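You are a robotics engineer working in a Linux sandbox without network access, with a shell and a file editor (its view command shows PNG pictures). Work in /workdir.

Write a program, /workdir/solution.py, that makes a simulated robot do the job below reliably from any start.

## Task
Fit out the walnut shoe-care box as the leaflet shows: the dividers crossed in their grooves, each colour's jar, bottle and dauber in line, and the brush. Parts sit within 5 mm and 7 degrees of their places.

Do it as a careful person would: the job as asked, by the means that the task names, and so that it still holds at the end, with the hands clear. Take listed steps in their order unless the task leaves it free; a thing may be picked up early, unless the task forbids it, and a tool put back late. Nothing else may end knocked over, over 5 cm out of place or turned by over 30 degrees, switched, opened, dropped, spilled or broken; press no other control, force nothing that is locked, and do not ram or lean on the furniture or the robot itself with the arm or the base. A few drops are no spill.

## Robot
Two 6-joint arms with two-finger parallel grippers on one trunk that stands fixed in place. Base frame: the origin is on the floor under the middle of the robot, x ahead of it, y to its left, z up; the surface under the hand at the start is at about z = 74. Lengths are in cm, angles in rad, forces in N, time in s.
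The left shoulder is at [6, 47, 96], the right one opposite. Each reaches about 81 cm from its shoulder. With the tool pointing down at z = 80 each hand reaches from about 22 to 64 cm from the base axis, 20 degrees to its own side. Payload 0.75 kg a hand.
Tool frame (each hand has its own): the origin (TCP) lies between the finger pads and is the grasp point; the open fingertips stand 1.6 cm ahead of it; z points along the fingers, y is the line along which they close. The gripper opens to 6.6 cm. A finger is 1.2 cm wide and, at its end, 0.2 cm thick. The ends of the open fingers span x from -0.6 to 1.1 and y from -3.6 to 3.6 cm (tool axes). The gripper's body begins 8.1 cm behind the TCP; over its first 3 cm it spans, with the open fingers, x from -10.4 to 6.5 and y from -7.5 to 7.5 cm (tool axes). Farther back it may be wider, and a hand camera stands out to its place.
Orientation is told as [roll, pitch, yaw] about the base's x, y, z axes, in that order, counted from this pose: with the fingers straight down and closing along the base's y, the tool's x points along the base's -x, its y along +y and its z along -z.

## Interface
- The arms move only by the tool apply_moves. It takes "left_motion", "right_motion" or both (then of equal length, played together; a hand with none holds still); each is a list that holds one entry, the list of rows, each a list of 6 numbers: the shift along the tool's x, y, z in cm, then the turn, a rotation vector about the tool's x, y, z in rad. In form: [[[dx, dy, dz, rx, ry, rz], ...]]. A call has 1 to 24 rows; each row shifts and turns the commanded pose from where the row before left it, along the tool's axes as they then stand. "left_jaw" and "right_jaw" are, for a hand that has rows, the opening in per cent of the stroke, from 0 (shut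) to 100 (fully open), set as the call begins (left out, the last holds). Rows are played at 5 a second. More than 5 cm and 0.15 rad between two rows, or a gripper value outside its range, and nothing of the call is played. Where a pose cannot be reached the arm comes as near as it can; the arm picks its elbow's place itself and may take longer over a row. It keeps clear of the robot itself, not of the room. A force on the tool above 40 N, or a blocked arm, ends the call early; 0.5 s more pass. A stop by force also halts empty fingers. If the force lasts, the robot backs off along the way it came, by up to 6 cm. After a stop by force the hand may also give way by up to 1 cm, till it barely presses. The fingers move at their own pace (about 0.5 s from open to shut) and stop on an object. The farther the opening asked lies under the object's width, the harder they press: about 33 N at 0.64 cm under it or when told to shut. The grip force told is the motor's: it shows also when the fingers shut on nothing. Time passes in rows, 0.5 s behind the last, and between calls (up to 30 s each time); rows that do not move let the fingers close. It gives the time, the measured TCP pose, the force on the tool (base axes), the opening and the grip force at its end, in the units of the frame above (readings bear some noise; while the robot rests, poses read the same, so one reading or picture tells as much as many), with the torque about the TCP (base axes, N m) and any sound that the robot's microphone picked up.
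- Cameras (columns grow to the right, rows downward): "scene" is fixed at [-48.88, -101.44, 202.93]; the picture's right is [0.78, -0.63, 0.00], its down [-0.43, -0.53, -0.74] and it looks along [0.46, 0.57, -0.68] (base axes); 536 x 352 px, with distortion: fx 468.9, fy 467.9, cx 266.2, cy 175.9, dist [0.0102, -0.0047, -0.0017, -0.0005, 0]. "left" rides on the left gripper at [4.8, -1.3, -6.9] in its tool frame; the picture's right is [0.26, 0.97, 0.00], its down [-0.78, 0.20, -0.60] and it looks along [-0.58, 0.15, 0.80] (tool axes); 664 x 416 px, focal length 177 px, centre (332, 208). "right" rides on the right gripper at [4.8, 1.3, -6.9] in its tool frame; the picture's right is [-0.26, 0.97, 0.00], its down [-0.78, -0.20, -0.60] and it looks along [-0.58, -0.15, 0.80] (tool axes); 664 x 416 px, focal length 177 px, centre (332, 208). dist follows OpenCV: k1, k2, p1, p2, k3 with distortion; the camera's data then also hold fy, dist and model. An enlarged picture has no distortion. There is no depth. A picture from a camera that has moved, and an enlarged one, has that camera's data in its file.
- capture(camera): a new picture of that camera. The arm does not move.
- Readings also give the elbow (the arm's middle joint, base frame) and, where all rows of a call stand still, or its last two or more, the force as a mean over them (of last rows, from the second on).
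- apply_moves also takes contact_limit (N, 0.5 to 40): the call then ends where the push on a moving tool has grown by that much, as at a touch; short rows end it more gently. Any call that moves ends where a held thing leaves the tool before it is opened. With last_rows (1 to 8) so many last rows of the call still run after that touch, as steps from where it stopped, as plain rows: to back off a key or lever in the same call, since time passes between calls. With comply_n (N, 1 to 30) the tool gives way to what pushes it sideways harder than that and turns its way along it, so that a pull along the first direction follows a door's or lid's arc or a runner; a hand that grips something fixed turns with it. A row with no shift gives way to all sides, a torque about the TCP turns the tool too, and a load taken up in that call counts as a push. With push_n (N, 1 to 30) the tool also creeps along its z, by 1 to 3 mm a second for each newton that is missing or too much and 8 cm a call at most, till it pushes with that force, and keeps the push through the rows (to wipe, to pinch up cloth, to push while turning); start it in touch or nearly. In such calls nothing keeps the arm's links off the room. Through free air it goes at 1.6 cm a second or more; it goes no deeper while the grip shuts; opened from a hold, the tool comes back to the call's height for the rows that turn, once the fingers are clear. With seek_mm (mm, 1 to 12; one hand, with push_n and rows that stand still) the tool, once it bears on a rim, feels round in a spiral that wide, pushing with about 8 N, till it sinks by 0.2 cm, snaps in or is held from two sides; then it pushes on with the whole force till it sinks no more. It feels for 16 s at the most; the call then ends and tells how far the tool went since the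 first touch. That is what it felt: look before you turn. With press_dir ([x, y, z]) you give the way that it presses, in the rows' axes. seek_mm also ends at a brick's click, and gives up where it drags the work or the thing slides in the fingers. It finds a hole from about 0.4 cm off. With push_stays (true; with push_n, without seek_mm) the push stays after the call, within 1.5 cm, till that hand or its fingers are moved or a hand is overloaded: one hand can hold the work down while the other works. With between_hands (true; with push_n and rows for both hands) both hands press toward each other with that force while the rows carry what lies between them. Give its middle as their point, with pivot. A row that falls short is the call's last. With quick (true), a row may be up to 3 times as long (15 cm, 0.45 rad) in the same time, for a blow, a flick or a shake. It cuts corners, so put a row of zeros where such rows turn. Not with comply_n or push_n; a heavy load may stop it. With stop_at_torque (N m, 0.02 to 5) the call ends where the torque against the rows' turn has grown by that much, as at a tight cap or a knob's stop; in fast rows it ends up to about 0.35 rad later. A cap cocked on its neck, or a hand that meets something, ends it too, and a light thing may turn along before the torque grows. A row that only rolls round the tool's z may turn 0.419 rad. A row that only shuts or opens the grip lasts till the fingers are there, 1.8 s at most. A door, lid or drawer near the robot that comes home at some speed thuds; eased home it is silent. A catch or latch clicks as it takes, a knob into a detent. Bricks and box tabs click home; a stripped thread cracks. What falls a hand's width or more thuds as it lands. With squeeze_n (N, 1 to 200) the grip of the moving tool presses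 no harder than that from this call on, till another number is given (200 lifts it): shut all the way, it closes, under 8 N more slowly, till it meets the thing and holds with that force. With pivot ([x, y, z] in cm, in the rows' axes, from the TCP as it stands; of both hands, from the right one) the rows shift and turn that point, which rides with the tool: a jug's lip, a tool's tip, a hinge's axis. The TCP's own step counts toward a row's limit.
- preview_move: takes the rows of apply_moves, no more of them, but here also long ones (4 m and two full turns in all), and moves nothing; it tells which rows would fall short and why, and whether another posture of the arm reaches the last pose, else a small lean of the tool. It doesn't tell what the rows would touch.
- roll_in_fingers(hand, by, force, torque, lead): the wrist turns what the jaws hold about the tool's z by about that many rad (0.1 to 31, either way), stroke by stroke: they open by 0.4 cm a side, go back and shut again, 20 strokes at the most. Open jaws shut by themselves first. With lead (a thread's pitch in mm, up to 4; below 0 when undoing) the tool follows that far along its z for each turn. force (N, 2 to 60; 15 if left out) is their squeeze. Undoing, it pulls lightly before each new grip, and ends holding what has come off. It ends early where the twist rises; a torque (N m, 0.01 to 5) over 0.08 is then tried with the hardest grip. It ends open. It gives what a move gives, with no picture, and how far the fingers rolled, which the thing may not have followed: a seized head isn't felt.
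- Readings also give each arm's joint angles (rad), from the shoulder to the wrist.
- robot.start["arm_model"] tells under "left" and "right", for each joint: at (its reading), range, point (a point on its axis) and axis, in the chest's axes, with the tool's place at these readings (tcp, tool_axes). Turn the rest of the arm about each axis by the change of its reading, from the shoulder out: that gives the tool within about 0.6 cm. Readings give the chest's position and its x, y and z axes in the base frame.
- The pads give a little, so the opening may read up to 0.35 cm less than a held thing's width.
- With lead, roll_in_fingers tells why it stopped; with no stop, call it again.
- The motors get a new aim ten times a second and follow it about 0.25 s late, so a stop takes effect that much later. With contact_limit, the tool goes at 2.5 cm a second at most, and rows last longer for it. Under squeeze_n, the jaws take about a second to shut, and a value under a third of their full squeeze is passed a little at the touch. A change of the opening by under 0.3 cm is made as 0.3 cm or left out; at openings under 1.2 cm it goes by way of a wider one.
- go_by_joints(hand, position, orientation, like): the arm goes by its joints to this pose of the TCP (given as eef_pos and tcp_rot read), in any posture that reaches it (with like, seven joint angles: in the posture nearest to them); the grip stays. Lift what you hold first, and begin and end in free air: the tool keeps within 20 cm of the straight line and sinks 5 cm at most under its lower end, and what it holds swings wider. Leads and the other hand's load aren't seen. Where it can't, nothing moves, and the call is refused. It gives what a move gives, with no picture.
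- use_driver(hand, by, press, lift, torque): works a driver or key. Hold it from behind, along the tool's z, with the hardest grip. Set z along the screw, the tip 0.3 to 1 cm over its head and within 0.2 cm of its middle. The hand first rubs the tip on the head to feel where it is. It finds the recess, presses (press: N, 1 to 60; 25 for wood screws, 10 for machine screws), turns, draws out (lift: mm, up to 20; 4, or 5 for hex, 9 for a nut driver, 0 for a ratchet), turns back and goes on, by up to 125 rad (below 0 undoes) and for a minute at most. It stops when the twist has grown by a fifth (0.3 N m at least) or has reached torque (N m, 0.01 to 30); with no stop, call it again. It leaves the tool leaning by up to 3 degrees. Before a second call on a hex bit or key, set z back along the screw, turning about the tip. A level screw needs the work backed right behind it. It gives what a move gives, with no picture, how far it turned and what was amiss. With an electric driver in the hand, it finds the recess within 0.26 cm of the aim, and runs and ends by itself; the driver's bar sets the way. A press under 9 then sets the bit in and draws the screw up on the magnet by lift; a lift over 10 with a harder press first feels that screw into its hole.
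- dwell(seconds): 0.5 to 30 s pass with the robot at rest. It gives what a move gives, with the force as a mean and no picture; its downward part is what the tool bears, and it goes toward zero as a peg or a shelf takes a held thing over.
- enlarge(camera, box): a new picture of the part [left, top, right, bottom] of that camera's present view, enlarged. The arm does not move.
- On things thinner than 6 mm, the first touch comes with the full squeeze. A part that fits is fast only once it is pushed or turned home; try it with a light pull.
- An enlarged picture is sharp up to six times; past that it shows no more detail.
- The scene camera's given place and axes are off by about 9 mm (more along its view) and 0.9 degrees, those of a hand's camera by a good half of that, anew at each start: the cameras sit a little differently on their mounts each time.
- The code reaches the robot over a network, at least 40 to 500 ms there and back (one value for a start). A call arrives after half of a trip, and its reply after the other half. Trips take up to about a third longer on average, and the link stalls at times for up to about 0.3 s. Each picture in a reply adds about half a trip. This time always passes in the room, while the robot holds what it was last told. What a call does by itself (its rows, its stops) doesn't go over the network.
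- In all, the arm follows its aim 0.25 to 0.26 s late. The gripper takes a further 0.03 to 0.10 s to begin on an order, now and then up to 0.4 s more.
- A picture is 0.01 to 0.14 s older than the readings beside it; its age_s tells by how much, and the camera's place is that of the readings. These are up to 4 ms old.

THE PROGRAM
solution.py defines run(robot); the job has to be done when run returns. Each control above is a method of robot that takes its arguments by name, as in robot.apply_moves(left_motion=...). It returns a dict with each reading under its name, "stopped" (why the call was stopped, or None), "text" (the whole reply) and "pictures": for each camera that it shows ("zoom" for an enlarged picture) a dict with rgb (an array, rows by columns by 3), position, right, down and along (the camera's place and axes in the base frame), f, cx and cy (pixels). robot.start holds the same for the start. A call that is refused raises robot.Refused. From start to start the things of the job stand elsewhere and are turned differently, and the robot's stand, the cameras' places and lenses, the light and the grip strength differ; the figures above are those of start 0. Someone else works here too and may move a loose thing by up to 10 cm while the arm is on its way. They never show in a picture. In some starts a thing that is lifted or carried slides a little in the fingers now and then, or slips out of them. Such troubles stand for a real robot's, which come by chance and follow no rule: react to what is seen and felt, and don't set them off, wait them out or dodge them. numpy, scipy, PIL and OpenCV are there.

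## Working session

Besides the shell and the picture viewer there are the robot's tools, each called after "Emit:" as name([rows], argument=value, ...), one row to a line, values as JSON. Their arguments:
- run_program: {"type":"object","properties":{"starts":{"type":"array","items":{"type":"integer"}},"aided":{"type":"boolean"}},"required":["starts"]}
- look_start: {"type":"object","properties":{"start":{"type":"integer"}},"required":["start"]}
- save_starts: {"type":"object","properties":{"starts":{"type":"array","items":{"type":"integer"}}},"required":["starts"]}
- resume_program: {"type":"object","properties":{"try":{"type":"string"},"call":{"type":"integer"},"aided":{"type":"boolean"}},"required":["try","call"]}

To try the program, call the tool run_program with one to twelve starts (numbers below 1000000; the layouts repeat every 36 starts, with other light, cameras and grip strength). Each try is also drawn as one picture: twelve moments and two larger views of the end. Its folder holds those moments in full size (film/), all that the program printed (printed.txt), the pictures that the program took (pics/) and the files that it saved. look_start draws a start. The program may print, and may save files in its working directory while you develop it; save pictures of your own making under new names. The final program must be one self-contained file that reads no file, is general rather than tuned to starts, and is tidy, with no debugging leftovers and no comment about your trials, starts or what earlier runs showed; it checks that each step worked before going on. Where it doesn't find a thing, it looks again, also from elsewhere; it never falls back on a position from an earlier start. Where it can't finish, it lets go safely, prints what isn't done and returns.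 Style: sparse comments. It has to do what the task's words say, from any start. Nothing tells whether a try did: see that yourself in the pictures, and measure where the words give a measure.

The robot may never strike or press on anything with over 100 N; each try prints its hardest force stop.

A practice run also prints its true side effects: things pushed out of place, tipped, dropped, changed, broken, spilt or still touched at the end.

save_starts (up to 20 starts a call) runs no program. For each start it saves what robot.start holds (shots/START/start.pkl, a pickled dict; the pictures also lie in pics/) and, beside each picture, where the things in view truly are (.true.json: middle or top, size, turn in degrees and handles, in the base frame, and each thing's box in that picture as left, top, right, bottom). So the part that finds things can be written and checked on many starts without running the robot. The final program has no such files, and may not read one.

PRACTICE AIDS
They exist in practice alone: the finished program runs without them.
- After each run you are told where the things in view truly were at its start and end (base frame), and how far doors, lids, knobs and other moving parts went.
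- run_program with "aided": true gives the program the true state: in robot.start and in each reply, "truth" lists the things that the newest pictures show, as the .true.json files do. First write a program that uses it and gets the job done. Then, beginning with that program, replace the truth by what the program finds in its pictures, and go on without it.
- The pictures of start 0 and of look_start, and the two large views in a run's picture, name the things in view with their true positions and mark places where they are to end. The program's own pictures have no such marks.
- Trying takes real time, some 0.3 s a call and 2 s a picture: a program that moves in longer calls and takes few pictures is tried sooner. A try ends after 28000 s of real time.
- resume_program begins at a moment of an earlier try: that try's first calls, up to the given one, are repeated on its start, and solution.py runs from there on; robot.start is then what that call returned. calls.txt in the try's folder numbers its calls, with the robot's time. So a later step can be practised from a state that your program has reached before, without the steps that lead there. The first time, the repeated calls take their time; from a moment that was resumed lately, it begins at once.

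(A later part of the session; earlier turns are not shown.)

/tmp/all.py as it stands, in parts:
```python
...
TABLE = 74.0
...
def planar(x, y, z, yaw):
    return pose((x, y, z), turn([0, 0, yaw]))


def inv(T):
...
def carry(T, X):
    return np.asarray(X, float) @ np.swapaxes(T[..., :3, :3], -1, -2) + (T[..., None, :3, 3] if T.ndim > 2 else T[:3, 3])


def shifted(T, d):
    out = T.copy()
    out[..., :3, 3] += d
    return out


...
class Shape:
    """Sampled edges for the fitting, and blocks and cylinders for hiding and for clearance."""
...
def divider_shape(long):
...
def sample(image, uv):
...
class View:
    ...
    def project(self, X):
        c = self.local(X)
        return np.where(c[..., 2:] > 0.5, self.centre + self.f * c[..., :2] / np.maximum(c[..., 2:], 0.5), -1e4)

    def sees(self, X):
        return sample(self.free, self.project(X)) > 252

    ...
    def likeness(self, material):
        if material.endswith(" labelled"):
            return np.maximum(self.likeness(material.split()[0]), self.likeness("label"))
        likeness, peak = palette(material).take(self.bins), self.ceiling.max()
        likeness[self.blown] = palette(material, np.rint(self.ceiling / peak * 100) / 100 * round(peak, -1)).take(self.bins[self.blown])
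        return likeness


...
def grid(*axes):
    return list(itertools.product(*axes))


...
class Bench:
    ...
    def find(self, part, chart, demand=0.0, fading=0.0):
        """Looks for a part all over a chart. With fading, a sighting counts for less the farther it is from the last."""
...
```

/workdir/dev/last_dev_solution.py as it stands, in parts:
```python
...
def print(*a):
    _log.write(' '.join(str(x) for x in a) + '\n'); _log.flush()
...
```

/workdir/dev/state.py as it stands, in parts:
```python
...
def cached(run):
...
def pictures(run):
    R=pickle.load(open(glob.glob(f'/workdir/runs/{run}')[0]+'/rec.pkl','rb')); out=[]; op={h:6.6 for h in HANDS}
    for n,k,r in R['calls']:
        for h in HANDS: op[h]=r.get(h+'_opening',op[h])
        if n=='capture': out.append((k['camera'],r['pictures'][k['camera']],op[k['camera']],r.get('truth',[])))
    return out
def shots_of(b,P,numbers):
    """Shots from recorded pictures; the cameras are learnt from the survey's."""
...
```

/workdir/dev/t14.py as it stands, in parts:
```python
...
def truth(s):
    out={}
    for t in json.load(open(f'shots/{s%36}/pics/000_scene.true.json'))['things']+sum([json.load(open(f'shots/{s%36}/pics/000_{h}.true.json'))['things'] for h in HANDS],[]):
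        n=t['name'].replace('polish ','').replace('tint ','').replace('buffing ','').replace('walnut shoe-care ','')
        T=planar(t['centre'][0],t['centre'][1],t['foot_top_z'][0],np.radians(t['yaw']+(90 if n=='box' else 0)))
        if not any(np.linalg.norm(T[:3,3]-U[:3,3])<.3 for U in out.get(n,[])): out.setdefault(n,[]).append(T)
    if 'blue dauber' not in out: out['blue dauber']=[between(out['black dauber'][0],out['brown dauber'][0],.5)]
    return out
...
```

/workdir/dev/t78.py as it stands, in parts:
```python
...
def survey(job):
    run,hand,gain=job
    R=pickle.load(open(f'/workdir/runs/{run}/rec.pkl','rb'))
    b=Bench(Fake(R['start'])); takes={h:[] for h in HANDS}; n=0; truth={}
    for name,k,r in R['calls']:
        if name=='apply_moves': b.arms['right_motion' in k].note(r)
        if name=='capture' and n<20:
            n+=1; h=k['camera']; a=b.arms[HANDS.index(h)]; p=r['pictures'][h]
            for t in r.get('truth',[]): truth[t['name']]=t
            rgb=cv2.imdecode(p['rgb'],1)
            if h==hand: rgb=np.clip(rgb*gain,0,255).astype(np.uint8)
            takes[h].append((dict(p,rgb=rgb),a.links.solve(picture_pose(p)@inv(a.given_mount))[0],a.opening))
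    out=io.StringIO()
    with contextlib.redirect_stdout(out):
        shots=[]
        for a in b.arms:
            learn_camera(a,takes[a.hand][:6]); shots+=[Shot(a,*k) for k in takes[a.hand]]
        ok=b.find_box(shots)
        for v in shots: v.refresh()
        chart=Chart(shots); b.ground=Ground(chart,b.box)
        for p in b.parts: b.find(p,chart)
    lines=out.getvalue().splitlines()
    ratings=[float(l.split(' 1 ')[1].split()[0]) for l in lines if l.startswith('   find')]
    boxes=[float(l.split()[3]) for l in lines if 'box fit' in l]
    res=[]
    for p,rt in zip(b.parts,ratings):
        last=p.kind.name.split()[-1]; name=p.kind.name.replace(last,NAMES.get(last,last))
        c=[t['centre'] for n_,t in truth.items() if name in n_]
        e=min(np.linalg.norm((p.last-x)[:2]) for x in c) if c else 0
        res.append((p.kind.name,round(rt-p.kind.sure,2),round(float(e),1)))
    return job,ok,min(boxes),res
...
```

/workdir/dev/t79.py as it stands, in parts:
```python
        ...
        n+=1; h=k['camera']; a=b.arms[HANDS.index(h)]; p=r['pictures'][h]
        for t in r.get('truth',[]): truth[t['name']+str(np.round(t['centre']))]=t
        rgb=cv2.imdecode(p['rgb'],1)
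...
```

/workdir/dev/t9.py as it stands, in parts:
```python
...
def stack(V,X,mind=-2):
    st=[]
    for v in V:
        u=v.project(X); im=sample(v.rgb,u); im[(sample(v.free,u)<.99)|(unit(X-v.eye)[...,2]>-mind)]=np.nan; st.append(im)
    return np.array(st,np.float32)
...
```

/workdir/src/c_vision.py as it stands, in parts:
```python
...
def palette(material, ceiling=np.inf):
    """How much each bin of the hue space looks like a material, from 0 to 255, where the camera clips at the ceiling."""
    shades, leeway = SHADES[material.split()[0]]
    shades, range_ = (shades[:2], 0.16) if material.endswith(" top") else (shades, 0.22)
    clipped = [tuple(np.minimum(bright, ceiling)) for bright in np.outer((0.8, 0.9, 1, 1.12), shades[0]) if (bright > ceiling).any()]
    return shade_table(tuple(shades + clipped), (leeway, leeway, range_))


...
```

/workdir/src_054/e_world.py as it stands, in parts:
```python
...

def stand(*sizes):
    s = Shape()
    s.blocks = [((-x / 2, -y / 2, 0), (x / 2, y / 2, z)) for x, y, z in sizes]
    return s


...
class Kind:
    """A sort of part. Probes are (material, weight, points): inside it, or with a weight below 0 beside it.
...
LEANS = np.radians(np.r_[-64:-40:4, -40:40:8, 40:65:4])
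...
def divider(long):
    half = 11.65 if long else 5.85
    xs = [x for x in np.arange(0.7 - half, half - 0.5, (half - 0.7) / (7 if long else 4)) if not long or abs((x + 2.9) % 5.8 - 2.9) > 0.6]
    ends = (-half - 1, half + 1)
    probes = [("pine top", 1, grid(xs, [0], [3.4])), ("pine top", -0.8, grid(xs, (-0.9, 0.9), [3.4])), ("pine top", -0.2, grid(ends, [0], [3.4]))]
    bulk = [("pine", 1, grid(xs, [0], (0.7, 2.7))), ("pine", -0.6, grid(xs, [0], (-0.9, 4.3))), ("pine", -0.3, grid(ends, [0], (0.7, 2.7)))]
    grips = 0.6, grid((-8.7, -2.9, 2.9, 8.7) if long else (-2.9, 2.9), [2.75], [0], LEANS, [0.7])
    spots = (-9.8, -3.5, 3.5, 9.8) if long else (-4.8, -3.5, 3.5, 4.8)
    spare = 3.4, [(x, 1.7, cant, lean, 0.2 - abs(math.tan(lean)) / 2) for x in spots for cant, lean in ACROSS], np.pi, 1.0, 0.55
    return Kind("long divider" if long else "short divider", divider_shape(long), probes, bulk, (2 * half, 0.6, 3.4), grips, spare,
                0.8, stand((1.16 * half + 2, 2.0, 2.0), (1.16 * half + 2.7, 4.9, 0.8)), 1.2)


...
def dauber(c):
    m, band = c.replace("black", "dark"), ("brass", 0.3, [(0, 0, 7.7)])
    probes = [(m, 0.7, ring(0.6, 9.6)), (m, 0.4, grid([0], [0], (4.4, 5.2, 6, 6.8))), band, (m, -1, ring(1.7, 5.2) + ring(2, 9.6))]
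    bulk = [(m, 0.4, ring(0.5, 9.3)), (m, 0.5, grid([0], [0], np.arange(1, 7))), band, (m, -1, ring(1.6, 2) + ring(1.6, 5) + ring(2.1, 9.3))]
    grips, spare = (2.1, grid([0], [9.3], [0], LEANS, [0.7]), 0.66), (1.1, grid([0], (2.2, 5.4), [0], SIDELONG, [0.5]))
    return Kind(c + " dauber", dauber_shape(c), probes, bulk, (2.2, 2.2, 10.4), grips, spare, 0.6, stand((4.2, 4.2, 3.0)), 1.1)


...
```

View /workdir/view/a.png

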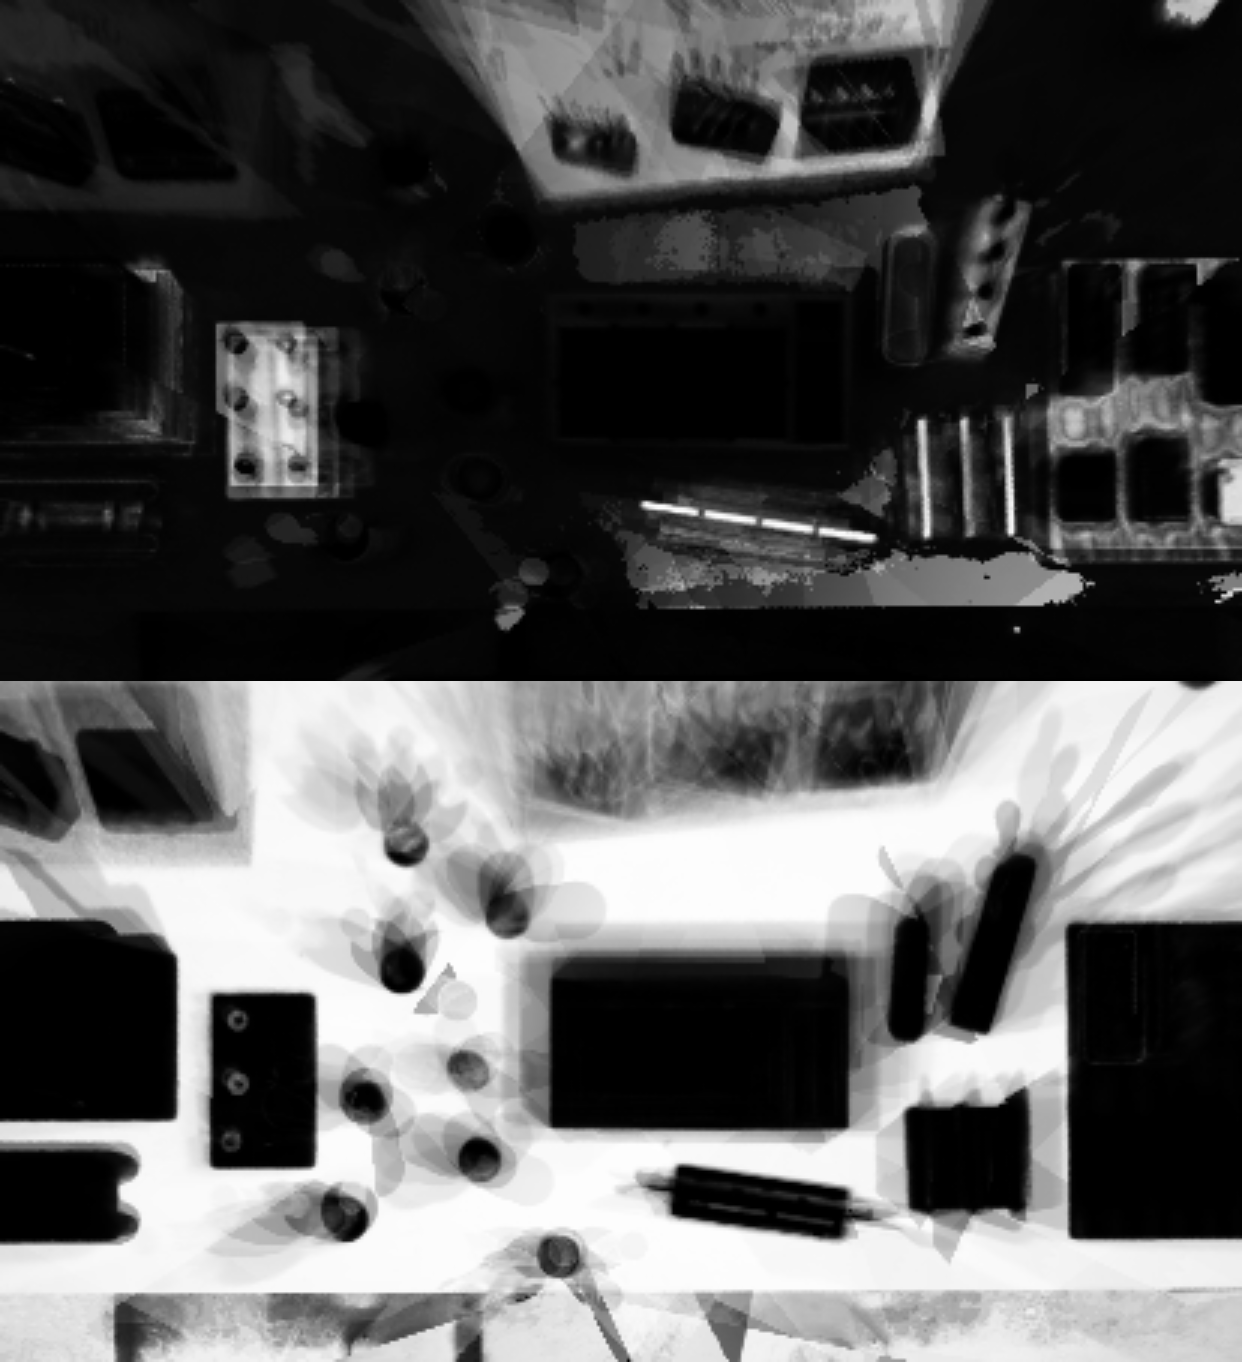

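```bash
cd /workdir/dev && cat >> t79.py <<'E'
for n,t in truth.items():
    if 'short' in n:
        T=planar(t['centre'][0],t['centre'][1],74.8,math.radians(t['yaw'])); X=carry(T,grid((-4,-2,2,4),np.arange(-.8,.8,.1),[3.4]))
        for k,s in enumerate(shots):
            if s.sees(X).all() and np.linalg.norm(s.eye-T[:3,3])<45:
                w=sample(s.rgb,s.project(X)).reshape(4,-1,3); i=w.sum(-1).argmax(1); c=w[range(4),i].mean(0)
                l=sample(s.likeness('pine top'),s.project(X)).reshape(4,-1).max(1).mean()
                print(n,k,s.arm.hand,round(np.linalg.norm(s.eye-T[:3,3])),c.round(),(c/s.ceiling*255).round(),s.ceiling.round(),l)
E
python3 t79.py 054_start2411
```

```text
   find long divider 1 1.47 0 [ 33.82 -13.77  76.55   0.     0.     1.  ]
   find short divider 1 1.46 0 [ 38.38 -38.78  76.47   0.     0.     1.  ]
   find short divider 1 1.44 0 [ 38.08 -30.4   76.54   0.     0.     1.  ]
long divider[ 34. -14.  76.] [33.7, -13.9, 76.5] -99.0
short divider[ 38. -30.  76.] [37.8, -30.5, 76.5] 1.0
short divider[ 38. -35.  76.] [37.9, -34.7, 76.5] 1.0
short divider[ 38. -39.  76.] [38.0, -38.9, 76.5] 1.0
short divider[ 38. -30.  76.] 10 right 41 [152. 166. 140.] [252. 251. 188.] [154. 168. 190.] 248.25
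short divider[ 38. -30.  76.] 15 right 36 [148. 161. 141.] [254. 253. 196.] [148. 162. 183.] 231.25
short divider[ 38. -30.  76.] 18 right 38 [151. 160. 133.] [252. 246. 180.] [152. 166. 188.] 217.75
short divider[ 38. -35.  76.] 10 right 43 [153. 160. 128.] [253. 242. 172.] [154. 168. 190.] 162.0
short divider[ 38. -35.  76.] 15 right 37 [147. 158. 129.] [253. 249. 180.] [148. 162. 183.] 178.75
short divider[ 38. -39.  76.] 14 right 33 [154. 168. 158.] [253. 253. 211.] [155. 169. 191.] 254.25
short divider[ 38. -39.  76.] 15 right 38 [147. 160. 147.] [253. 253. 205.] [148. 162. 183.] 252.5
```

```bash
cd /workdir && sed -i 's/np.outer((0.8, 0.9, 1, 1.12), shades\[0\])/np.outer((0.72, 0.8, 0.9, 1, 1.12), shades[0])/' src/c_vision.py && cd dev && python3 - <<'E'
s=open('t78.py').read()
s=s.replace("""        for p in b.parts: b.find(p,chart)
    lines=out.getvalue().splitlines()
    ratings=[float(l.split(' 1 ')[1].split()[0]) for l in lines if l.startswith('   find')]
""","""        ratings=[]
        for p in b.parts:
            k=len(out.getvalue()); b.find(p,chart); l=out.getvalue()[k:]
            ratings.append(float(l.split(' 1 ')[1].split()[0]) if l else 0)
    lines=out.getvalue().splitlines()
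""")
s=s.replace("truth[t['name']]=t","truth[t['name']+str(np.round(t['centre']))]=t")
open('t78.py','w').write(s)
E
time python3 t78.py blown2 200,225,260 6
```

```text
2411 r 1.0  0.53 min 0.11 div 0.14 
2062 r 1.0  0.61 min -0.08 div -0.08 longdivid:0.04/0.8 shortdivi:-0.08/0.6 shortdivi:-0.08/0.6 shortdivi:-0.08/0.6
2211 l 1.17  0.64 min 0.29 div 0.45 
2204 r 1.42  0.58 min 0.06 div 0.39 reddauber:0.06/0.5
2065 r 1.37  0.61 min -0.05 div 0.39 reddauber:-0.05/0.9
2344 l 1.44  0.49 min 0.14 div 0.4 
2105 r 1.05  0.5 min 0.08 div 0.08 
2349 r 1.81  0.52 min 0.23 div 0.25 
2211 l 1.32  0.64 min 0.29 div 0.31 
2204 r 1.59  0.58 min 0.05 div 0.36 reddauber:0.05/0.5
2065 r 1.55  0.61 min -0.04 div 0.38 reddauber:-0.04/0.9
2344 l 1.62  0.49 min 0.14 div 0.38 
2105 r 1.19  0.5 min 0.05 div 0.05 longdivid:0.05/0.5
2349 r 2.03  0.52 min 0.23 div 0.33 
2211 l 1.52  0.63 min 0.2 div 0.22 
2204 r 1.84  0.58 min -0.09 div 0.12 browndaub:0.04/0.5 reddauber:-0.09/0.5
2065 r 1.79  0.61 min -0.06 div 0.27 browndaub:0.06/0.9 reddauber:-0.06/0.9
2344 l 1.87  0.48 min 0.03 div 0.35 bluebottl:0.03/0.7
2105 r 1.37  0.46 min -0.11 div -0.11 longdivid:-0.11/0.5 shortdivi:0.01/0.7 shortdivi:0.02/0.7 shortdivi:-0.02/27.6 bluedaube:0.04/0.0
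2349 r 2.35  0.52 min 0.0 div 0.0 shortdivi:0.0/0.8
real	2m50.896s
user	5m35.352s
sys	0m0.383s
```

```bash
cd /workdir/dev && cat t75.py; ls ../runs | tail -30; cat drop3.py
```

```text
from state import *
P=pictures(sys.argv[1]); ims=[]
for k in map(int,sys.argv[2:]):
    print(k,P[k-1][0],[(t['name'][:5],t['centre'],t['yaw'],t['tilt']) for t in P[k-1][3] if 'divider' in t['name']])
    im=cv2.imdecode(P[k-1][1]['rgb'],1)[:330,60:604,::-1].copy(); cv2.putText(im,str(k),(5,20),0,.7,(0,255,255),2); ims.append(im)
ims+=[ims[0]*0]*(-len(ims)%3)
cv2.imwrite('/workdir/view/a.png',np.vstack([np.hstack(ims[i:i+3]) for i in range(0,len(ims),3)]))
050_start3115
050_start3116
050_start3117
050_start3118
050_start3119
050_start3120
050_start3121
050_start3122
050_start3123
051_start3119
052_start2400
052_start2401
052_start2402
052_start2403
052_start2404
052_start2405
053_start2401
053_start2402
053_start2403
053_start2404
053_start2405
053_start2407
054_start2403
054_start2406
054_start2408
054_start2409
054_start2410
054_start2411
054_start2413
054_start2415


# ---- practice only: lets dividers fall beside the box's wall or onto a rack; ends after the dividers
import os, re
_number = int(re.findall(r'start(\d+)', os.getcwd())[-1]) if re.findall(r'start(\d+)', os.getcwd()) else -1
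_todo = ["long", "short"]
_plain_pick, _plain_advance, _plain_drag = Job.pick, Job.advance, Job.drag
_rng = np.random.default_rng(max(_number, 0))
def _true(arm):
    return [(t['name'][:5], t['centre'], t['yaw'], t['tilt']) for t in arm.robot.calls[-1][2].get('truth', []) if 'divider' in t['name']]
def _pick(self, leg):
    _plain_pick(self, leg)
    name = leg.part.kind.name
    for word in _todo:
        if word in name:
            _todo.remove(word)
            arm, kind, bench = leg.arm, leg.part.kind, self.bench
            here, best = arm.load, None
            for _ in range(600):
                if _number % 2:
                    side = -np.sign(bench.box[0, 0])
                    P = bench.box @ planar(side * (7.6 + _rng.uniform(3.0, 4.2)), _rng.uniform(-6, 6), 0, _rng.choice([-1, 1]) * np.pi / 2 + _rng.normal() * 0.05)
                    P = shifted(about(P[:3, 3], (0, 0.5, 0)) @ P, _rng.uniform(0.8, 3) * UP)
                else:
                    P = shifted(about(carry(here, kind.middle), here[:3, 0] * _rng.choice([-1, 1]) * _rng.uniform(0.3, 0.6), here[:3, 1] * _rng.uniform(-3, 3)) @ here, -1.5 * UP)
                T = P @ arm.held[1]
                cost = min(arm.strain(T), 99) + 20 * max(0.4 - bench.room(T[None], arm.balls)[0][0], 0) + _rng.uniform(0, 3)
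                if best is None or cost < best[0]: best = cost, T
            if _number % 2: bench.travel(arm, arm.angles(shifted(best[1], 4 * UP))[0])
            arm.glide(best[1], 1.0, False)
            print('DROP', name, round(best[0], 1), carry(arm.load, kind.middle).round(1))
            arm.grip(4)
            raise Stopped('dropped')
def _drag(self, leg):
    print('   true before', _true(leg.arm)); _plain_drag(self, leg); print('   true after', _true(leg.arm))
Job.pick, Job.drag = _pick, _drag
Job.advance = lambda self: STEPS[1] not in self.checked and _plain_advance(self)
```

```bash
cd /workdir/dev && cat > t80.py <<'E'
"""Rack pictures after dividers were taken, with the rack's frame drawn. usage: t80.py run"""
from state import *
ims=[]
for run in sys.argv[1:]:
    b=cached(run); P=pictures(run)
    homes=[(p.kind,shifted(p.T,(0,0,TABLE-p.T[2,3]))) for p in b.parts[:4] if p.T is not None]
    N=min(len(P),45); shots=shots_of(b,P,range(21,N))
    for kind,T in (homes[0],homes[2]):
        half=kind.size[0]/2
        X=carry(T,grid((-.58*half-1.3,.58*half+1.3),(-2.4,2.4),[0.8]))
        c=[(np.linalg.norm(s.eye-T[:3,3]),k) for k,s in enumerate(shots) if s.sees(X).all()]
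        for d,k in sorted(c)[:2]:
            s=shots[k]
            # rectified view at height 2.0
            row=[]
            for z in (0.8,2.0):
                xs,ys=np.meshgrid(np.arange(-10,10,.05),np.arange(4,-4,-.05))
                im=np.clip(sample(s.rgb,s.project(carry(T,np.stack([xs,ys,xs*0+z],-1)))),0,255).astype(np.uint8)[...,::-1].copy()
                for x in range(-10,10): cv2.line(im,(int((x+10)*20),0),(int((x+10)*20),8+8*(x==0)),(0,0,255))
                for y in range(-4,4): cv2.line(im,(0,int((y+4)*20)),(8+8*(y==0),int((y+4)*20)),(0,0,255))
                row.append(im)
            u=s.project(T[:3,3][None])[0].astype(int); raw=cv2.copyMakeBorder(np.clip(s.rgb,0,255).astype(np.uint8)[...,::-1],200,200,200,200,0)
            row.append(cv2.resize(raw[u[1]+200-80:u[1]+200+80,u[0]+200-160:u[0]+200+160],None,fx=1,fy=1))
            print(run,kind.name,k+21,round(d),carry(inv(T),s.eye).round(1))
            ims.append(np.hstack(row))
cv2.imwrite('/workdir/view/a.png',np.vstack(ims))
E
python3 t80.py 054_start2406 054_start2409
```

```text
054_start2406 long divider 23 31 [-7.3  3.7 29.9]
054_start2406 long divider 24 31 [ 1.9 -0.6 31.4]
054_start2406 short divider 25 36 [ 10.5 -15.5  31.2]
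054_start2406 short divider 28 43 [ 13.4 -22.1  34.1]
054_start2409 long divider 33 28 [-17.6  -5.7  20.5]
054_start2409 long divider 27 33 [-13.7  -0.1  30.1]
054_start2409 short divider 40 17 [-6.2 -3.4 15.3]
054_start2409 short divider 24 32 [ 3.6  8.6 30.4]
```

View /workdir/view/a.png

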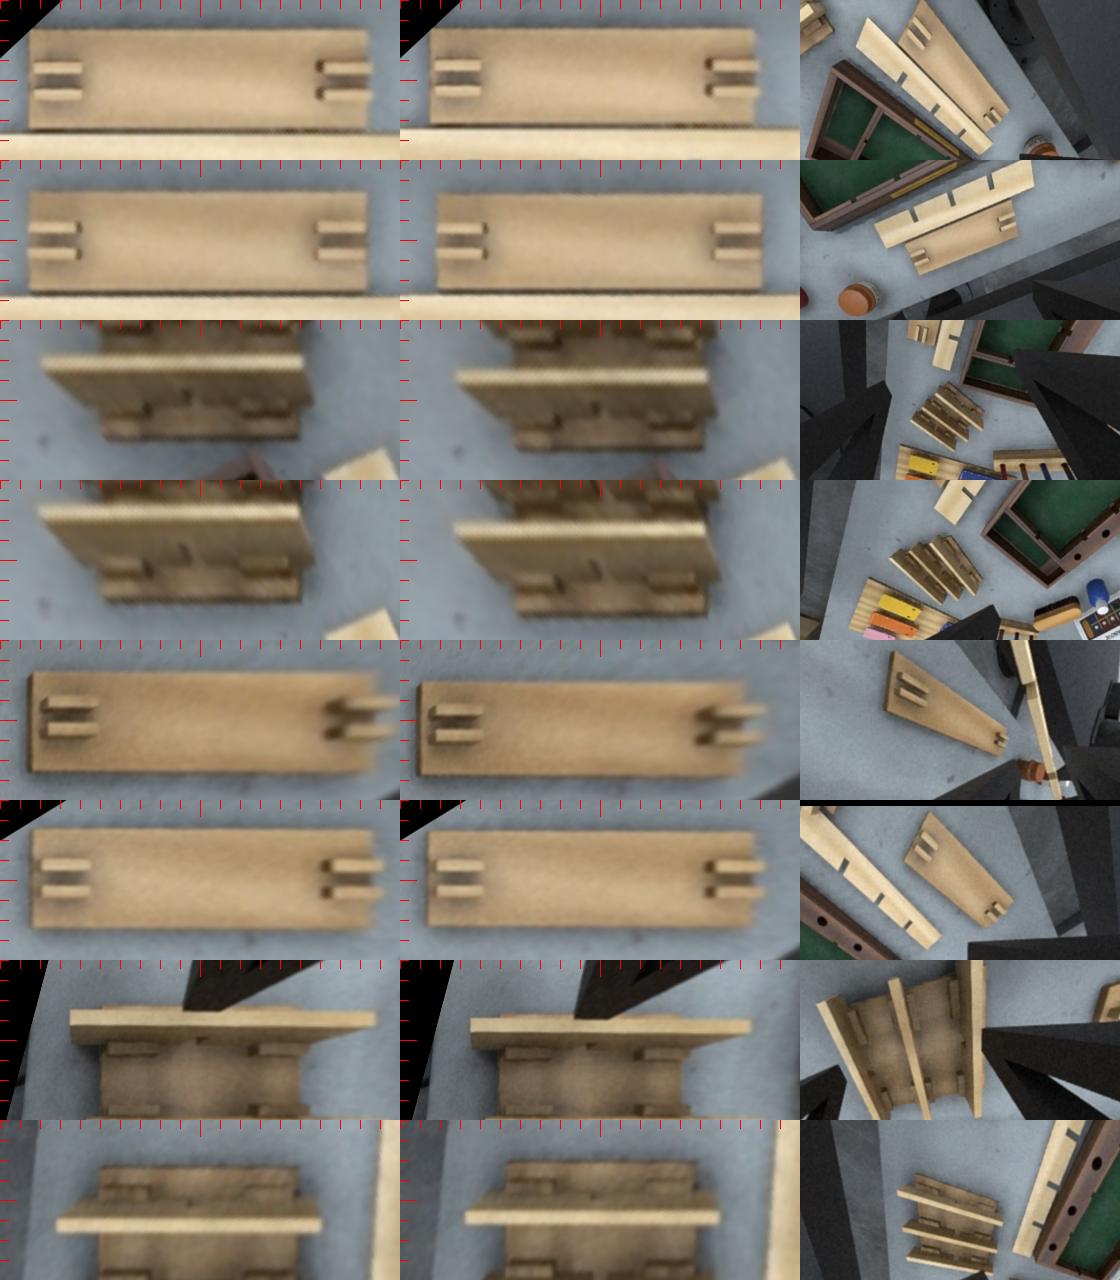

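```bash
cd /workdir && python3 - <<'E'
p='src/e_world.py'; s=open(p).read()
s=s.replace('''def stand(*sizes):
    s = Shape()
    s.blocks = [((-x / 2, -y / 2, 0), (x / 2, y / 2, z)) for x, y, z in sizes]
    return s
''','''def stand(*blocks):
    """Blocks on the table, each given by its middle along x and its size."""
    s = Shape()
    s.blocks = [((at - x / 2, -y / 2, 0), (at + x / 2, y / 2, z)) for at, x, y, z in blocks]
    return s
''')
s=s.replace('''(-2.9, 2.9), [2.75], [0], LEANS, [0.7])
''','''(-2.9, 2.9), [2.75], [0], LEANS, [0.7]), np.pi, 1.7, 0.7
''')
s=s.replace('''np.pi, 1.0, 0.55
    return Kind("long divider" if long else "short divider", divider_shape(long), probes, bulk, (2 * half, 0.6, 3.4), grips, spare,
                0.8, stand((1.16 * half + 2, 2.0, 2.0), (1.16 * half + 2.7, 4.9, 0.8)), 1.2)
''','''np.pi, 1.0, 0.72
    rack = stand((0, 1.2 * half + 2.8, 4.9, 0.8), (-0.6 * half, 2.5, 2.0, 2.0), (0.6 * half, 2.5, 2.0, 2.0))
    return Kind("long divider" if long else "short divider", divider_shape(long), probes, bulk, (2 * half, 0.6, 3.4), grips, spare, 0.8, rack, 1.2)
''')
s=s.replace("stand((4.2, 4.2, 3.0))","stand((0, 4.2, 4.2, 3.0))")
open(p,'w').write(s)
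E
grep -n "stand(" src/*.py; ./build.sh dev/hook.py dev/drop3.py dev/main_exp.py; cat dev/main_exp.py dev/hook.py; for r in 054_start2406 054_start2410 054_start2403; do echo == $r; grep -v "box fit" runs/$r/printed.txt | cut -c1-170 | grep -v "true before\|true after" | tail -32; done
```

```text
src/e_world.py:17:def stand(*blocks):
src/e_world.py:91:    rack = stand((0, 1.2 * half + 2.8, 4.9, 0.8), (-0.6 * half, 2.5, 2.0, 2.0), (0.6 * half, 2.5, 2.0, 2.0))
src/e_world.py:114:    return Kind(c + " dauber", dauber_shape(c), probes, bulk, (2.2, 2.2, 10.4), grips, spare, 0.6, stand((0, 4.2, 4.2, 3.0)), 1.1)
def run(robot):
    np.set_printoptions(suppress=True, linewidth=200)
    robot = Recorder(robot)
    try:
        Job(robot).run()
    except Exception:
        print(traceback.format_exc())
    robot.save()


# ---- development hook
import pickle, sys, time, traceback
_log = open('log.txt', 'w')
def print(*a):
    _log.write(' '.join(str(x) for x in a) + '\n'); _log.flush()
class Recorder:
    def __init__(self, robot):
        self.robot, self.start, self.Refused, self.calls = robot, robot.start, robot.Refused, []
        self.truth = {}
        self.keep(robot.start)
    def keep(self, r):
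        for i, t in enumerate(r.get('truth', [])): self.truth[t['name']] = t
    def __getattr__(self, name):
        def call(**k):
            r = getattr(self.robot, name)(**k)
            slim = {a: b for a, b in r.items() if a != 'pictures'}
            slim['pictures'] = {c: dict(p, rgb=cv2.imencode('.jpg', p['rgb'], [cv2.IMWRITE_JPEG_QUALITY, 96, cv2.IMWRITE_JPEG_SAMPLING_FACTOR, cv2.IMWRITE_JPEG_SAMPLING_FACTOR_444])[1]) for c, p in r.get('pictures', {}).items()}
            self.calls.append((name, k, slim)); self.keep(r)
            if r.get('stopped'): print('   STOP', len(self.calls), r['stopped'])
            if name in ('capture', 'enlarge'):
                _pictures[0] += 1; print('   [call %d picture %d]' % (len(self.calls), _pictures[0]))
            return r
        return call
    def save(self, **more):
        pickle.dump(dict(start=self.start, calls=self.calls, fits=_fits, **more), open('rec.pkl', 'wb'))
_plain_fit, _fits = fit, {}
def fit(sights, freedom, blockers=(), coarse=True):
    found = _plain_fit(sights, freedom, blockers, coarse)
    for view, shape, T in sights:
        if hasattr(view, 'number') and view.number > 20:
            U = found.motion @ T
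            E = shape.edges(carry(inv(U), view.eye), U[2, :3])
            _fits.setdefault(view.number, []).append(view.project(carry(U, E[:, :3])).astype(np.float32))
    return found
_plain_init, _pictures = Shot.__init__, [0]
def _numbered(self, *a, **k):
    _plain_init(self, *a, **k); self.number = _pictures[0]
Shot.__init__ = _numbered
== 054_start2406
== 054_start2410
== 054_start2403
```

Emit:
run_program(starts=[2406,2410,2403,2411,2416,2418], aided=true)

```text
start 2406: the program ran to its end; ended at 1227 s after 477 calls; force stops 0; side effects: none; picture: runs/055_start2406/film.png
truly, at the start (base frame, cm): walnut shoe-care box middle [41.9, -12.5, 76.2], turned -89.0 degrees; long divider middle [26.4, -14.8, 76.5], turned -91.0 degrees; short divider middle [36.3, -32.9, 76.5], turned -26.0 degrees; short divider middle [34.5, -36.7, 76.5], turned -26.0 degrees; short divider middle [32.6, -40.5, 76.5], turned -26.0 degrees; black polish jar middle [47.2, 11.1, 76.6], turned -132.0 degrees; black tint bottle middle [55.2, -2.4, 78.2], turned -87.0 degrees; black dauber middle [60.9, -39.2, 79.8], turned -65.0 degrees; brown polish jar middle [24.6, 3.4, 76.6], turned -22.0 degrees; brown tint bottle middle [55.4, 13.5, 78.2], turned -40.0 degrees; brown dauber middle [53.3, -42.8, 79.8], turned -65.0 degrees; red polish jar middle [55.3, 5.4, 76.6], turned -50.0 degrees; red tint bottle middle [28.9, 14.3, 78.2], turned 179.0 degrees; red dauber middle [49.5, -44.6, 79.8], turned -65.0 degrees; blue polish jar middle [36.8, 10.0, 76.6], turned -67.0 degrees; blue tint bottle middle [60.7, -16.5, 78.2], turned 81.0 degrees
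truly, at the end (base frame, cm): walnut shoe-care box middle [42.2, -12.6, 76.2], turned -91.0 degrees; long divider middle [41.1, -9.8, 76.7], turned 89.0 degrees; short divider middle [40.3, -33.6, 75.8], turned -27.0 degrees; short divider middle [41.1, -15.6, 76.7], turned -1.0 degrees; short divider middle [41.1, -9.8, 76.7], turned -1.0 degrees; black polish jar middle [47.2, 11.1, 76.6], turned -132.0 degrees; black tint bottle middle [55.2, -2.4, 78.2], turned -87.0 degrees; black dauber middle [60.9, -39.2, 79.8], turned -65.0 degrees; brown polish jar middle [24.2, 3.7, 76.6], turned -21.0 degrees; brown tint bottle middle [55.4, 13.5, 78.2], turned -40.0 degrees; brown dauber middle [53.3, -42.8, 79.8], turned -65.0 degrees; red polish jar middle [55.3, 5.4, 76.6], turned -50.0 degrees; red tint bottle middle [28.9, 14.3, 78.2], turned 179.0 degrees; red dauber middle [49.5, -44.6, 79.8], turned -65.0 degrees; blue polish jar middle [36.8, 10.0, 76.6], turned -67.0 degrees; blue tint bottle middle [60.7, -16.5, 78.2], turned 81.0 degrees

start 2410: the program ran to its end; ended at 547 s after 262 calls; force stops 0; side effects: none; picture: runs/055_start2410/film.png
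truly, at the start (base frame, cm): walnut shoe-care box middle [42.0, -8.3, 76.2], turned -88.0 degrees; long divider middle [28.8, -14.0, 76.5], turned -95.0 degrees; short divider middle [33.1, -30.6, 76.5], turned -22.0 degrees; short divider middle [31.5, -34.5, 76.5], turned -22.0 degrees; short divider middle [29.9, -38.4, 76.5], turned -22.0 degrees; black polish jar middle [58.5, -0.2, 76.6], turned 96.0 degrees; black tint bottle middle [57.8, 28.3, 78.2], turned -37.0 degrees; black dauber middle [56.1, -37.1, 79.8], turned -90.0 degrees; brown polish jar middle [27.5, 19.0, 76.6], turned 51.0 degrees; brown tint bottle middle [42.4, 25.0, 78.2], turned -141.0 degrees; brown dauber middle [47.7, -37.1, 79.8], turned -90.0 degrees; red polish jar middle [50.7, 11.4, 76.6], turned 11.0 degrees; red tint bottle middle [24.8, 34.9, 78.2], turned 117.0 degrees; red dauber middle [43.5, -37.1, 79.8], turned -90.0 degrees; blue polish jar middle [39.8, 15.2, 76.6], turned -53.0 degrees; blue tint bottle middle [62.2, 9.0, 78.2], turned 175.0 degrees
truly, at the end (base frame, cm): walnut shoe-care box middle [42.0, -8.3, 76.2], turned -88.0 degrees; long divider middle [40.8, -5.6, 76.7], turned -88.0 degrees; short divider middle [40.6, 0.2, 76.7], turned -178.0 degrees; short divider middle [41.0, -11.4, 76.7], turned 2.0 degrees; short divider middle [40.8, -5.6, 76.7], turned 2.0 degrees; black polish jar middle [58.5, -0.2, 76.6], turned 96.0 degrees; black tint bottle middle [57.8, 28.3, 78.2], turned -37.0 degrees; black dauber middle [56.1, -37.1, 79.8], turned -90.0 degrees; brown polish jar middle [27.5, 19.0, 76.6], turned 51.0 degrees; brown tint bottle middle [42.4, 25.0, 78.2], turned -141.0 degrees; brown dauber middle [47.7, -37.1, 79.8], turned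 -90.0 degrees; red polish jar middle [50.7, 11.4, 76.6], turned 11.0 degrees; red tint bottle middle [24.8, 34.9, 78.2], turned 117.0 degrees; red dauber middle [43.5, -37.1, 79.8], turned -90.0 degrees; blue polish jar middle [39.8, 15.2, 76.6], turned -53.0 degrees; blue tint bottle middle [62.2, 9.0, 78.2], turned 175.0 degrees

start 2403: the program ran to its end; ended at 1592 s after 557 calls; force stops 0; side effects: none; picture: runs/055_start2403/film.png
truly, at the start (base frame, cm): walnut shoe-care box middle [46.8, -12.8, 76.2], turned -91.0 degrees; long divider middle [33.9, -14.8, 76.5], turned -91.0 degrees; short divider middle [33.1, -35.6, 76.5], turned -2.0 degrees; short divider middle [33.0, -39.8, 76.5], turned -2.0 degrees; short divider middle [32.9, -44.0, 76.5], turned -2.0 degrees; black polish jar middle [62.1, -21.3, 76.6], turned 65.0 degrees; black tint bottle middle [42.7, 20.3, 78.2], turned -98.0 degrees; black dauber middle [59.9, -43.2, 79.8], turned -81.0 degrees; brown polish jar middle [35.4, 9.7, 76.6], turned 118.0 degrees; brown tint bottle middle [58.6, 13.9, 78.2], turned 44.0 degrees; brown dauber middle [51.7, -44.6, 79.8], turned -81.0 degrees; red polish jar middle [61.7, 4.0, 76.6], turned -56.0 degrees; red tint bottle middle [34.4, 18.8, 78.2], turned -2.0 degrees; red dauber middle [47.5, -45.2, 79.8], turned -81.0 degrees; blue polish jar middle [26.1, -11.1, 76.6], turned -153.0 degrees; blue tint bottle middle [46.7, 9.0, 78.2], turned -15.0 degrees
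truly, at the end (base frame, cm): walnut shoe-care box middle [46.8, -12.7, 76.2], turned -91.0 degrees; long divider middle [45.8, -9.9, 76.7], turned 89.0 degrees; short divider middle [45.6, -15.7, 76.7], turned -2.0 degrees; short divider middle [45.9, -4.1, 76.7], turned -1.0 degrees; short divider middle [45.8, -10.0, 76.7], turned -1.0 degrees; black polish jar middle [62.1, -21.3, 76.6], turned 65.0 degrees; black tint bottle middle [42.7, 20.3, 78.2], turned -98.0 degrees; black dauber middle [59.9, -43.2, 79.8], turned -81.0 degrees; brown polish jar middle [35.4, 9.7, 76.6], turned 118.0 degrees; brown tint bottle middle [58.6, 13.9, 78.2], turned 44.0 degrees; brown dauber middle [51.7, -44.6, 79.8], turned -81.0 degrees; red polish jar middle [61.7, 4.0, 76.6], turned -56.0 degrees; red tint bottle middle [34.4, 18.8, 78.2], turned -2.0 degrees; red dauber middle [47.5, -45.2, 79.8], turned -81.0 degrees; blue polish jar middle [15.2, -13.7, 6.9], turned -76.0 degrees; blue tint bottle middle [46.7, 9.0, 78.2], turned -15.0 degrees

start 2411: the program ran to its end; ended at 1469 s after 592 calls; force stops 0; side effects: none; picture: runs/055_start2411/film.png
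truly, at the start (base frame, cm): walnut shoe-care box middle [48.5, -8.2, 76.2], turned -90.0 degrees; long divider middle [33.7, -13.9, 76.5], turned -99.0 degrees; short divider middle [37.8, -30.5, 76.5], turned 1.0 degrees; short divider middle [37.9, -34.7, 76.5], turned 1.0 degrees; short divider middle [38.0, -38.9, 76.5], turned 1.0 degrees; black polish jar middle [46.9, 14.9, 76.6], turned -92.0 degrees; black tint bottle middle [28.4, 6.0, 78.2], turned -25.0 degrees; black dauber middle [64.7, -39.2, 79.8], turned -107.0 degrees; brown polish jar middle [38.0, 13.8, 76.6], turned -91.0 degrees; brown tint bottle middle [56.9, 21.5, 78.2], turned 147.0 degrees; brown dauber middle [56.6, -36.8, 79.8], turned -107.0 degrees; red polish jar middle [62.3, 10.9, 76.6], turned -55.0 degrees; red tint bottle middle [32.2, 27.1, 78.2], turned -57.0 degrees; red dauber middle [52.6, -35.6, 79.8], turned -107.0 degrees; blue polish jar middle [43.7, 25.4, 76.6], turned -131.0 degrees; blue tint bottle middle [69.6, 21.0, 78.2], turned -45.0 degrees
truly, at the end (base frame, cm): walnut shoe-care box middle [50.8, -8.3, 76.2], turned -92.0 degrees; long divider middle [49.9, -5.5, 76.7], turned 88.0 degrees; short divider middle [50.1, 0.3, 76.7], turned 177.0 degrees; short divider middle [49.6, -11.3, 76.7], turned -2.0 degrees; short divider middle [49.9, -5.5, 76.7], turned 178.0 degrees; black polish jar middle [46.9, 14.9, 76.6], turned -92.0 degrees; black tint bottle middle [28.4, 6.0, 78.2], turned -25.0 degrees; black dauber middle [64.7, -39.2, 79.8], turned -107.0 degrees; brown polish jar middle [38.0, 13.8, 76.6], turned -91.0 degrees; brown tint bottle middle [56.9, 21.5, 78.2], turned 147.0 degrees; brown dauber middle [56.6, -36.8, 79.8], turned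 -107.0 degrees; red polish jar middle [62.3, 10.9, 76.6], turned -55.0 degrees; red tint bottle middle [32.2, 27.1, 78.2], turned -57.0 degrees; red dauber middle [52.6, -35.6, 79.8], turned -107.0 degrees; blue polish jar middle [43.7, 25.4, 76.6], turned -131.0 degrees; blue tint bottle middle [69.6, 21.0, 78.2], turned -45.0 degrees

start 2416: the program ran to its end; ended at 640 s after 270 calls; force stops 0; side effects: none; picture: runs/055_start2416/film.png
truly, at the start (base frame, cm): walnut shoe-care box middle [44.2, -5.4, 76.2], turned -90.0 degrees; long divider middle [26.7, -4.9, 76.5], turned -97.0 degrees; short divider middle [28.0, -23.7, 76.5], turned -3.0 degrees; short divider middle [27.8, -27.9, 76.5], turned -3.0 degrees; short divider middle [27.6, -32.0, 76.5], turned -3.0 degrees; black polish jar middle [56.7, 4.5, 76.6], turned 119.0 degrees; black tint bottle middle [47.4, 23.8, 78.2], turned 92.0 degrees; black dauber middle [53.3, -26.9, 79.8], turned -88.0 degrees; brown polish jar middle [25.6, 18.1, 76.6], turned -12.0 degrees; brown tint bottle middle [47.2, 14.7, 78.2], turned -76.0 degrees; brown dauber middle [44.9, -27.3, 79.8], turned -88.0 degrees; red polish jar middle [55.0, 15.4, 76.6], turned -33.0 degrees; red tint bottle middle [30.2, 30.4, 78.2], turned -2.0 degrees; red dauber middle [40.7, -27.4, 79.8], turned -88.0 degrees; blue polish jar middle [36.6, 16.2, 76.6], turned -62.0 degrees; blue tint bottle middle [56.2, 24.4, 78.2], turned -21.0 degrees
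truly, at the end (base frame, cm): walnut shoe-care box middle [44.1, -5.4, 76.2], turned -90.0 degrees; long divider middle [43.0, -2.6, 76.7], turned -90.0 degrees; short divider middle [42.9, 3.1, 76.7], turned 0.0 degrees; short divider middle [43.0, -8.5, 76.7], turned 0.0 degrees; short divider middle [43.0, -2.7, 76.7], turned -180.0 degrees; black polish jar middle [56.7, 4.5, 76.6], turned 119.0 degrees; black tint bottle middle [47.4, 23.8, 78.2], turned 92.0 degrees; black dauber middle [53.3, -26.9, 79.8], turned -88.0 degrees; brown polish jar middle [25.6, 18.1, 76.6], turned -12.0 degrees; brown tint bottle middle [47.2, 14.7, 78.2], turned -76.0 degrees; brown dauber middle [44.9, -27.3, 79.8], turned -88.0 degrees; red polish jar middle [55.0, 15.4, 76.6], turned -33.0 degrees; red tint bottle middle [30.2, 30.4, 78.2], turned -2.0 degrees; red dauber middle [40.7, -27.4, 79.8], turned -88.0 degrees; blue polish jar middle [36.6, 16.2, 76.6], turned -62.0 degrees; blue tint bottle middle [56.2, 24.4, 78.2], turned -21.0 degrees

start 2418: the program ran to its end; ended at 730 s after 326 calls; force stops 0; side effects: none; picture: runs/055_start2418/film.png
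truly, at the start (base frame, cm): walnut shoe-care box middle [52.4, 1.2, 76.2], turned -89.0 degrees; long divider middle [36.6, -0.2, 76.5], turned -105.0 degrees; short divider middle [39.0, -18.4, 76.5], turned -5.0 degrees; short divider middle [38.7, -22.6, 76.5], turned -5.0 degrees; short divider middle [38.3, -26.8, 76.5], turned -5.0 degrees; black polish jar middle [55.9, 23.3, 76.6], turned -120.0 degrees; black tint bottle middle [45.4, 34.1, 78.2], turned -127.0 degrees; black dauber middle [63.0, -28.8, 79.8], turned -100.0 degrees; brown polish jar middle [35.2, 25.6, 76.6], turned -97.0 degrees; brown tint bottle middle [67.1, 11.8, 78.2], turned -172.0 degrees; brown dauber middle [54.8, -27.3, 79.8], turned -100.0 degrees; red polish jar middle [65.1, 34.8, 76.6], turned 49.0 degrees; red tint bottle middle [64.0, 22.9, 78.2], turned -175.0 degrees; red dauber middle [50.6, -26.6, 79.8], turned -100.0 degrees; blue polish jar middle [47.3, 23.3, 76.6], turned -53.0 degrees; blue tint bottle middle [67.6, -7.9, 78.2], turned -101.0 degrees
truly, at the end (base frame, cm): walnut shoe-care box middle [55.8, 1.7, 76.2], turned -74.0 degrees; long divider middle [54.0, 4.1, 76.7], turned 106.0 degrees; short divider middle [52.5, 9.7, 76.7], turned -164.0 degrees; short divider middle [55.6, -1.5, 76.7], turned 16.0 degrees; short divider middle [54.0, 4.1, 76.7], turned 16.0 degrees; black polish jar middle [55.9, 23.3, 76.6], turned -120.0 degrees; black tint bottle middle [45.4, 34.1, 78.2], turned -127.0 degrees; black dauber middle [63.0, -28.8, 79.8], turned -100.0 degrees; brown polish jar middle [35.2, 25.6, 76.6], turned -97.0 degrees; brown tint bottle middle [67.1, 11.8, 78.2], turned -172.0 degrees; brown dauber middle [54.8, -27.3, 79.8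], turned -100.0 degrees; red polish jar middle [65.1, 34.8, 76.6], turned 49.0 degrees; red tint bottle middle [64.0, 22.9, 78.2], turned -175.0 degrees; red dauber middle [50.6, -26.6, 79.8], turned -100.0 degrees; blue polish jar middle [47.3, 23.3, 76.6], turned -53.0 degrees; blue tint bottle middle [68.8, -7.6, 78.2], turned -102.0 degrees
```

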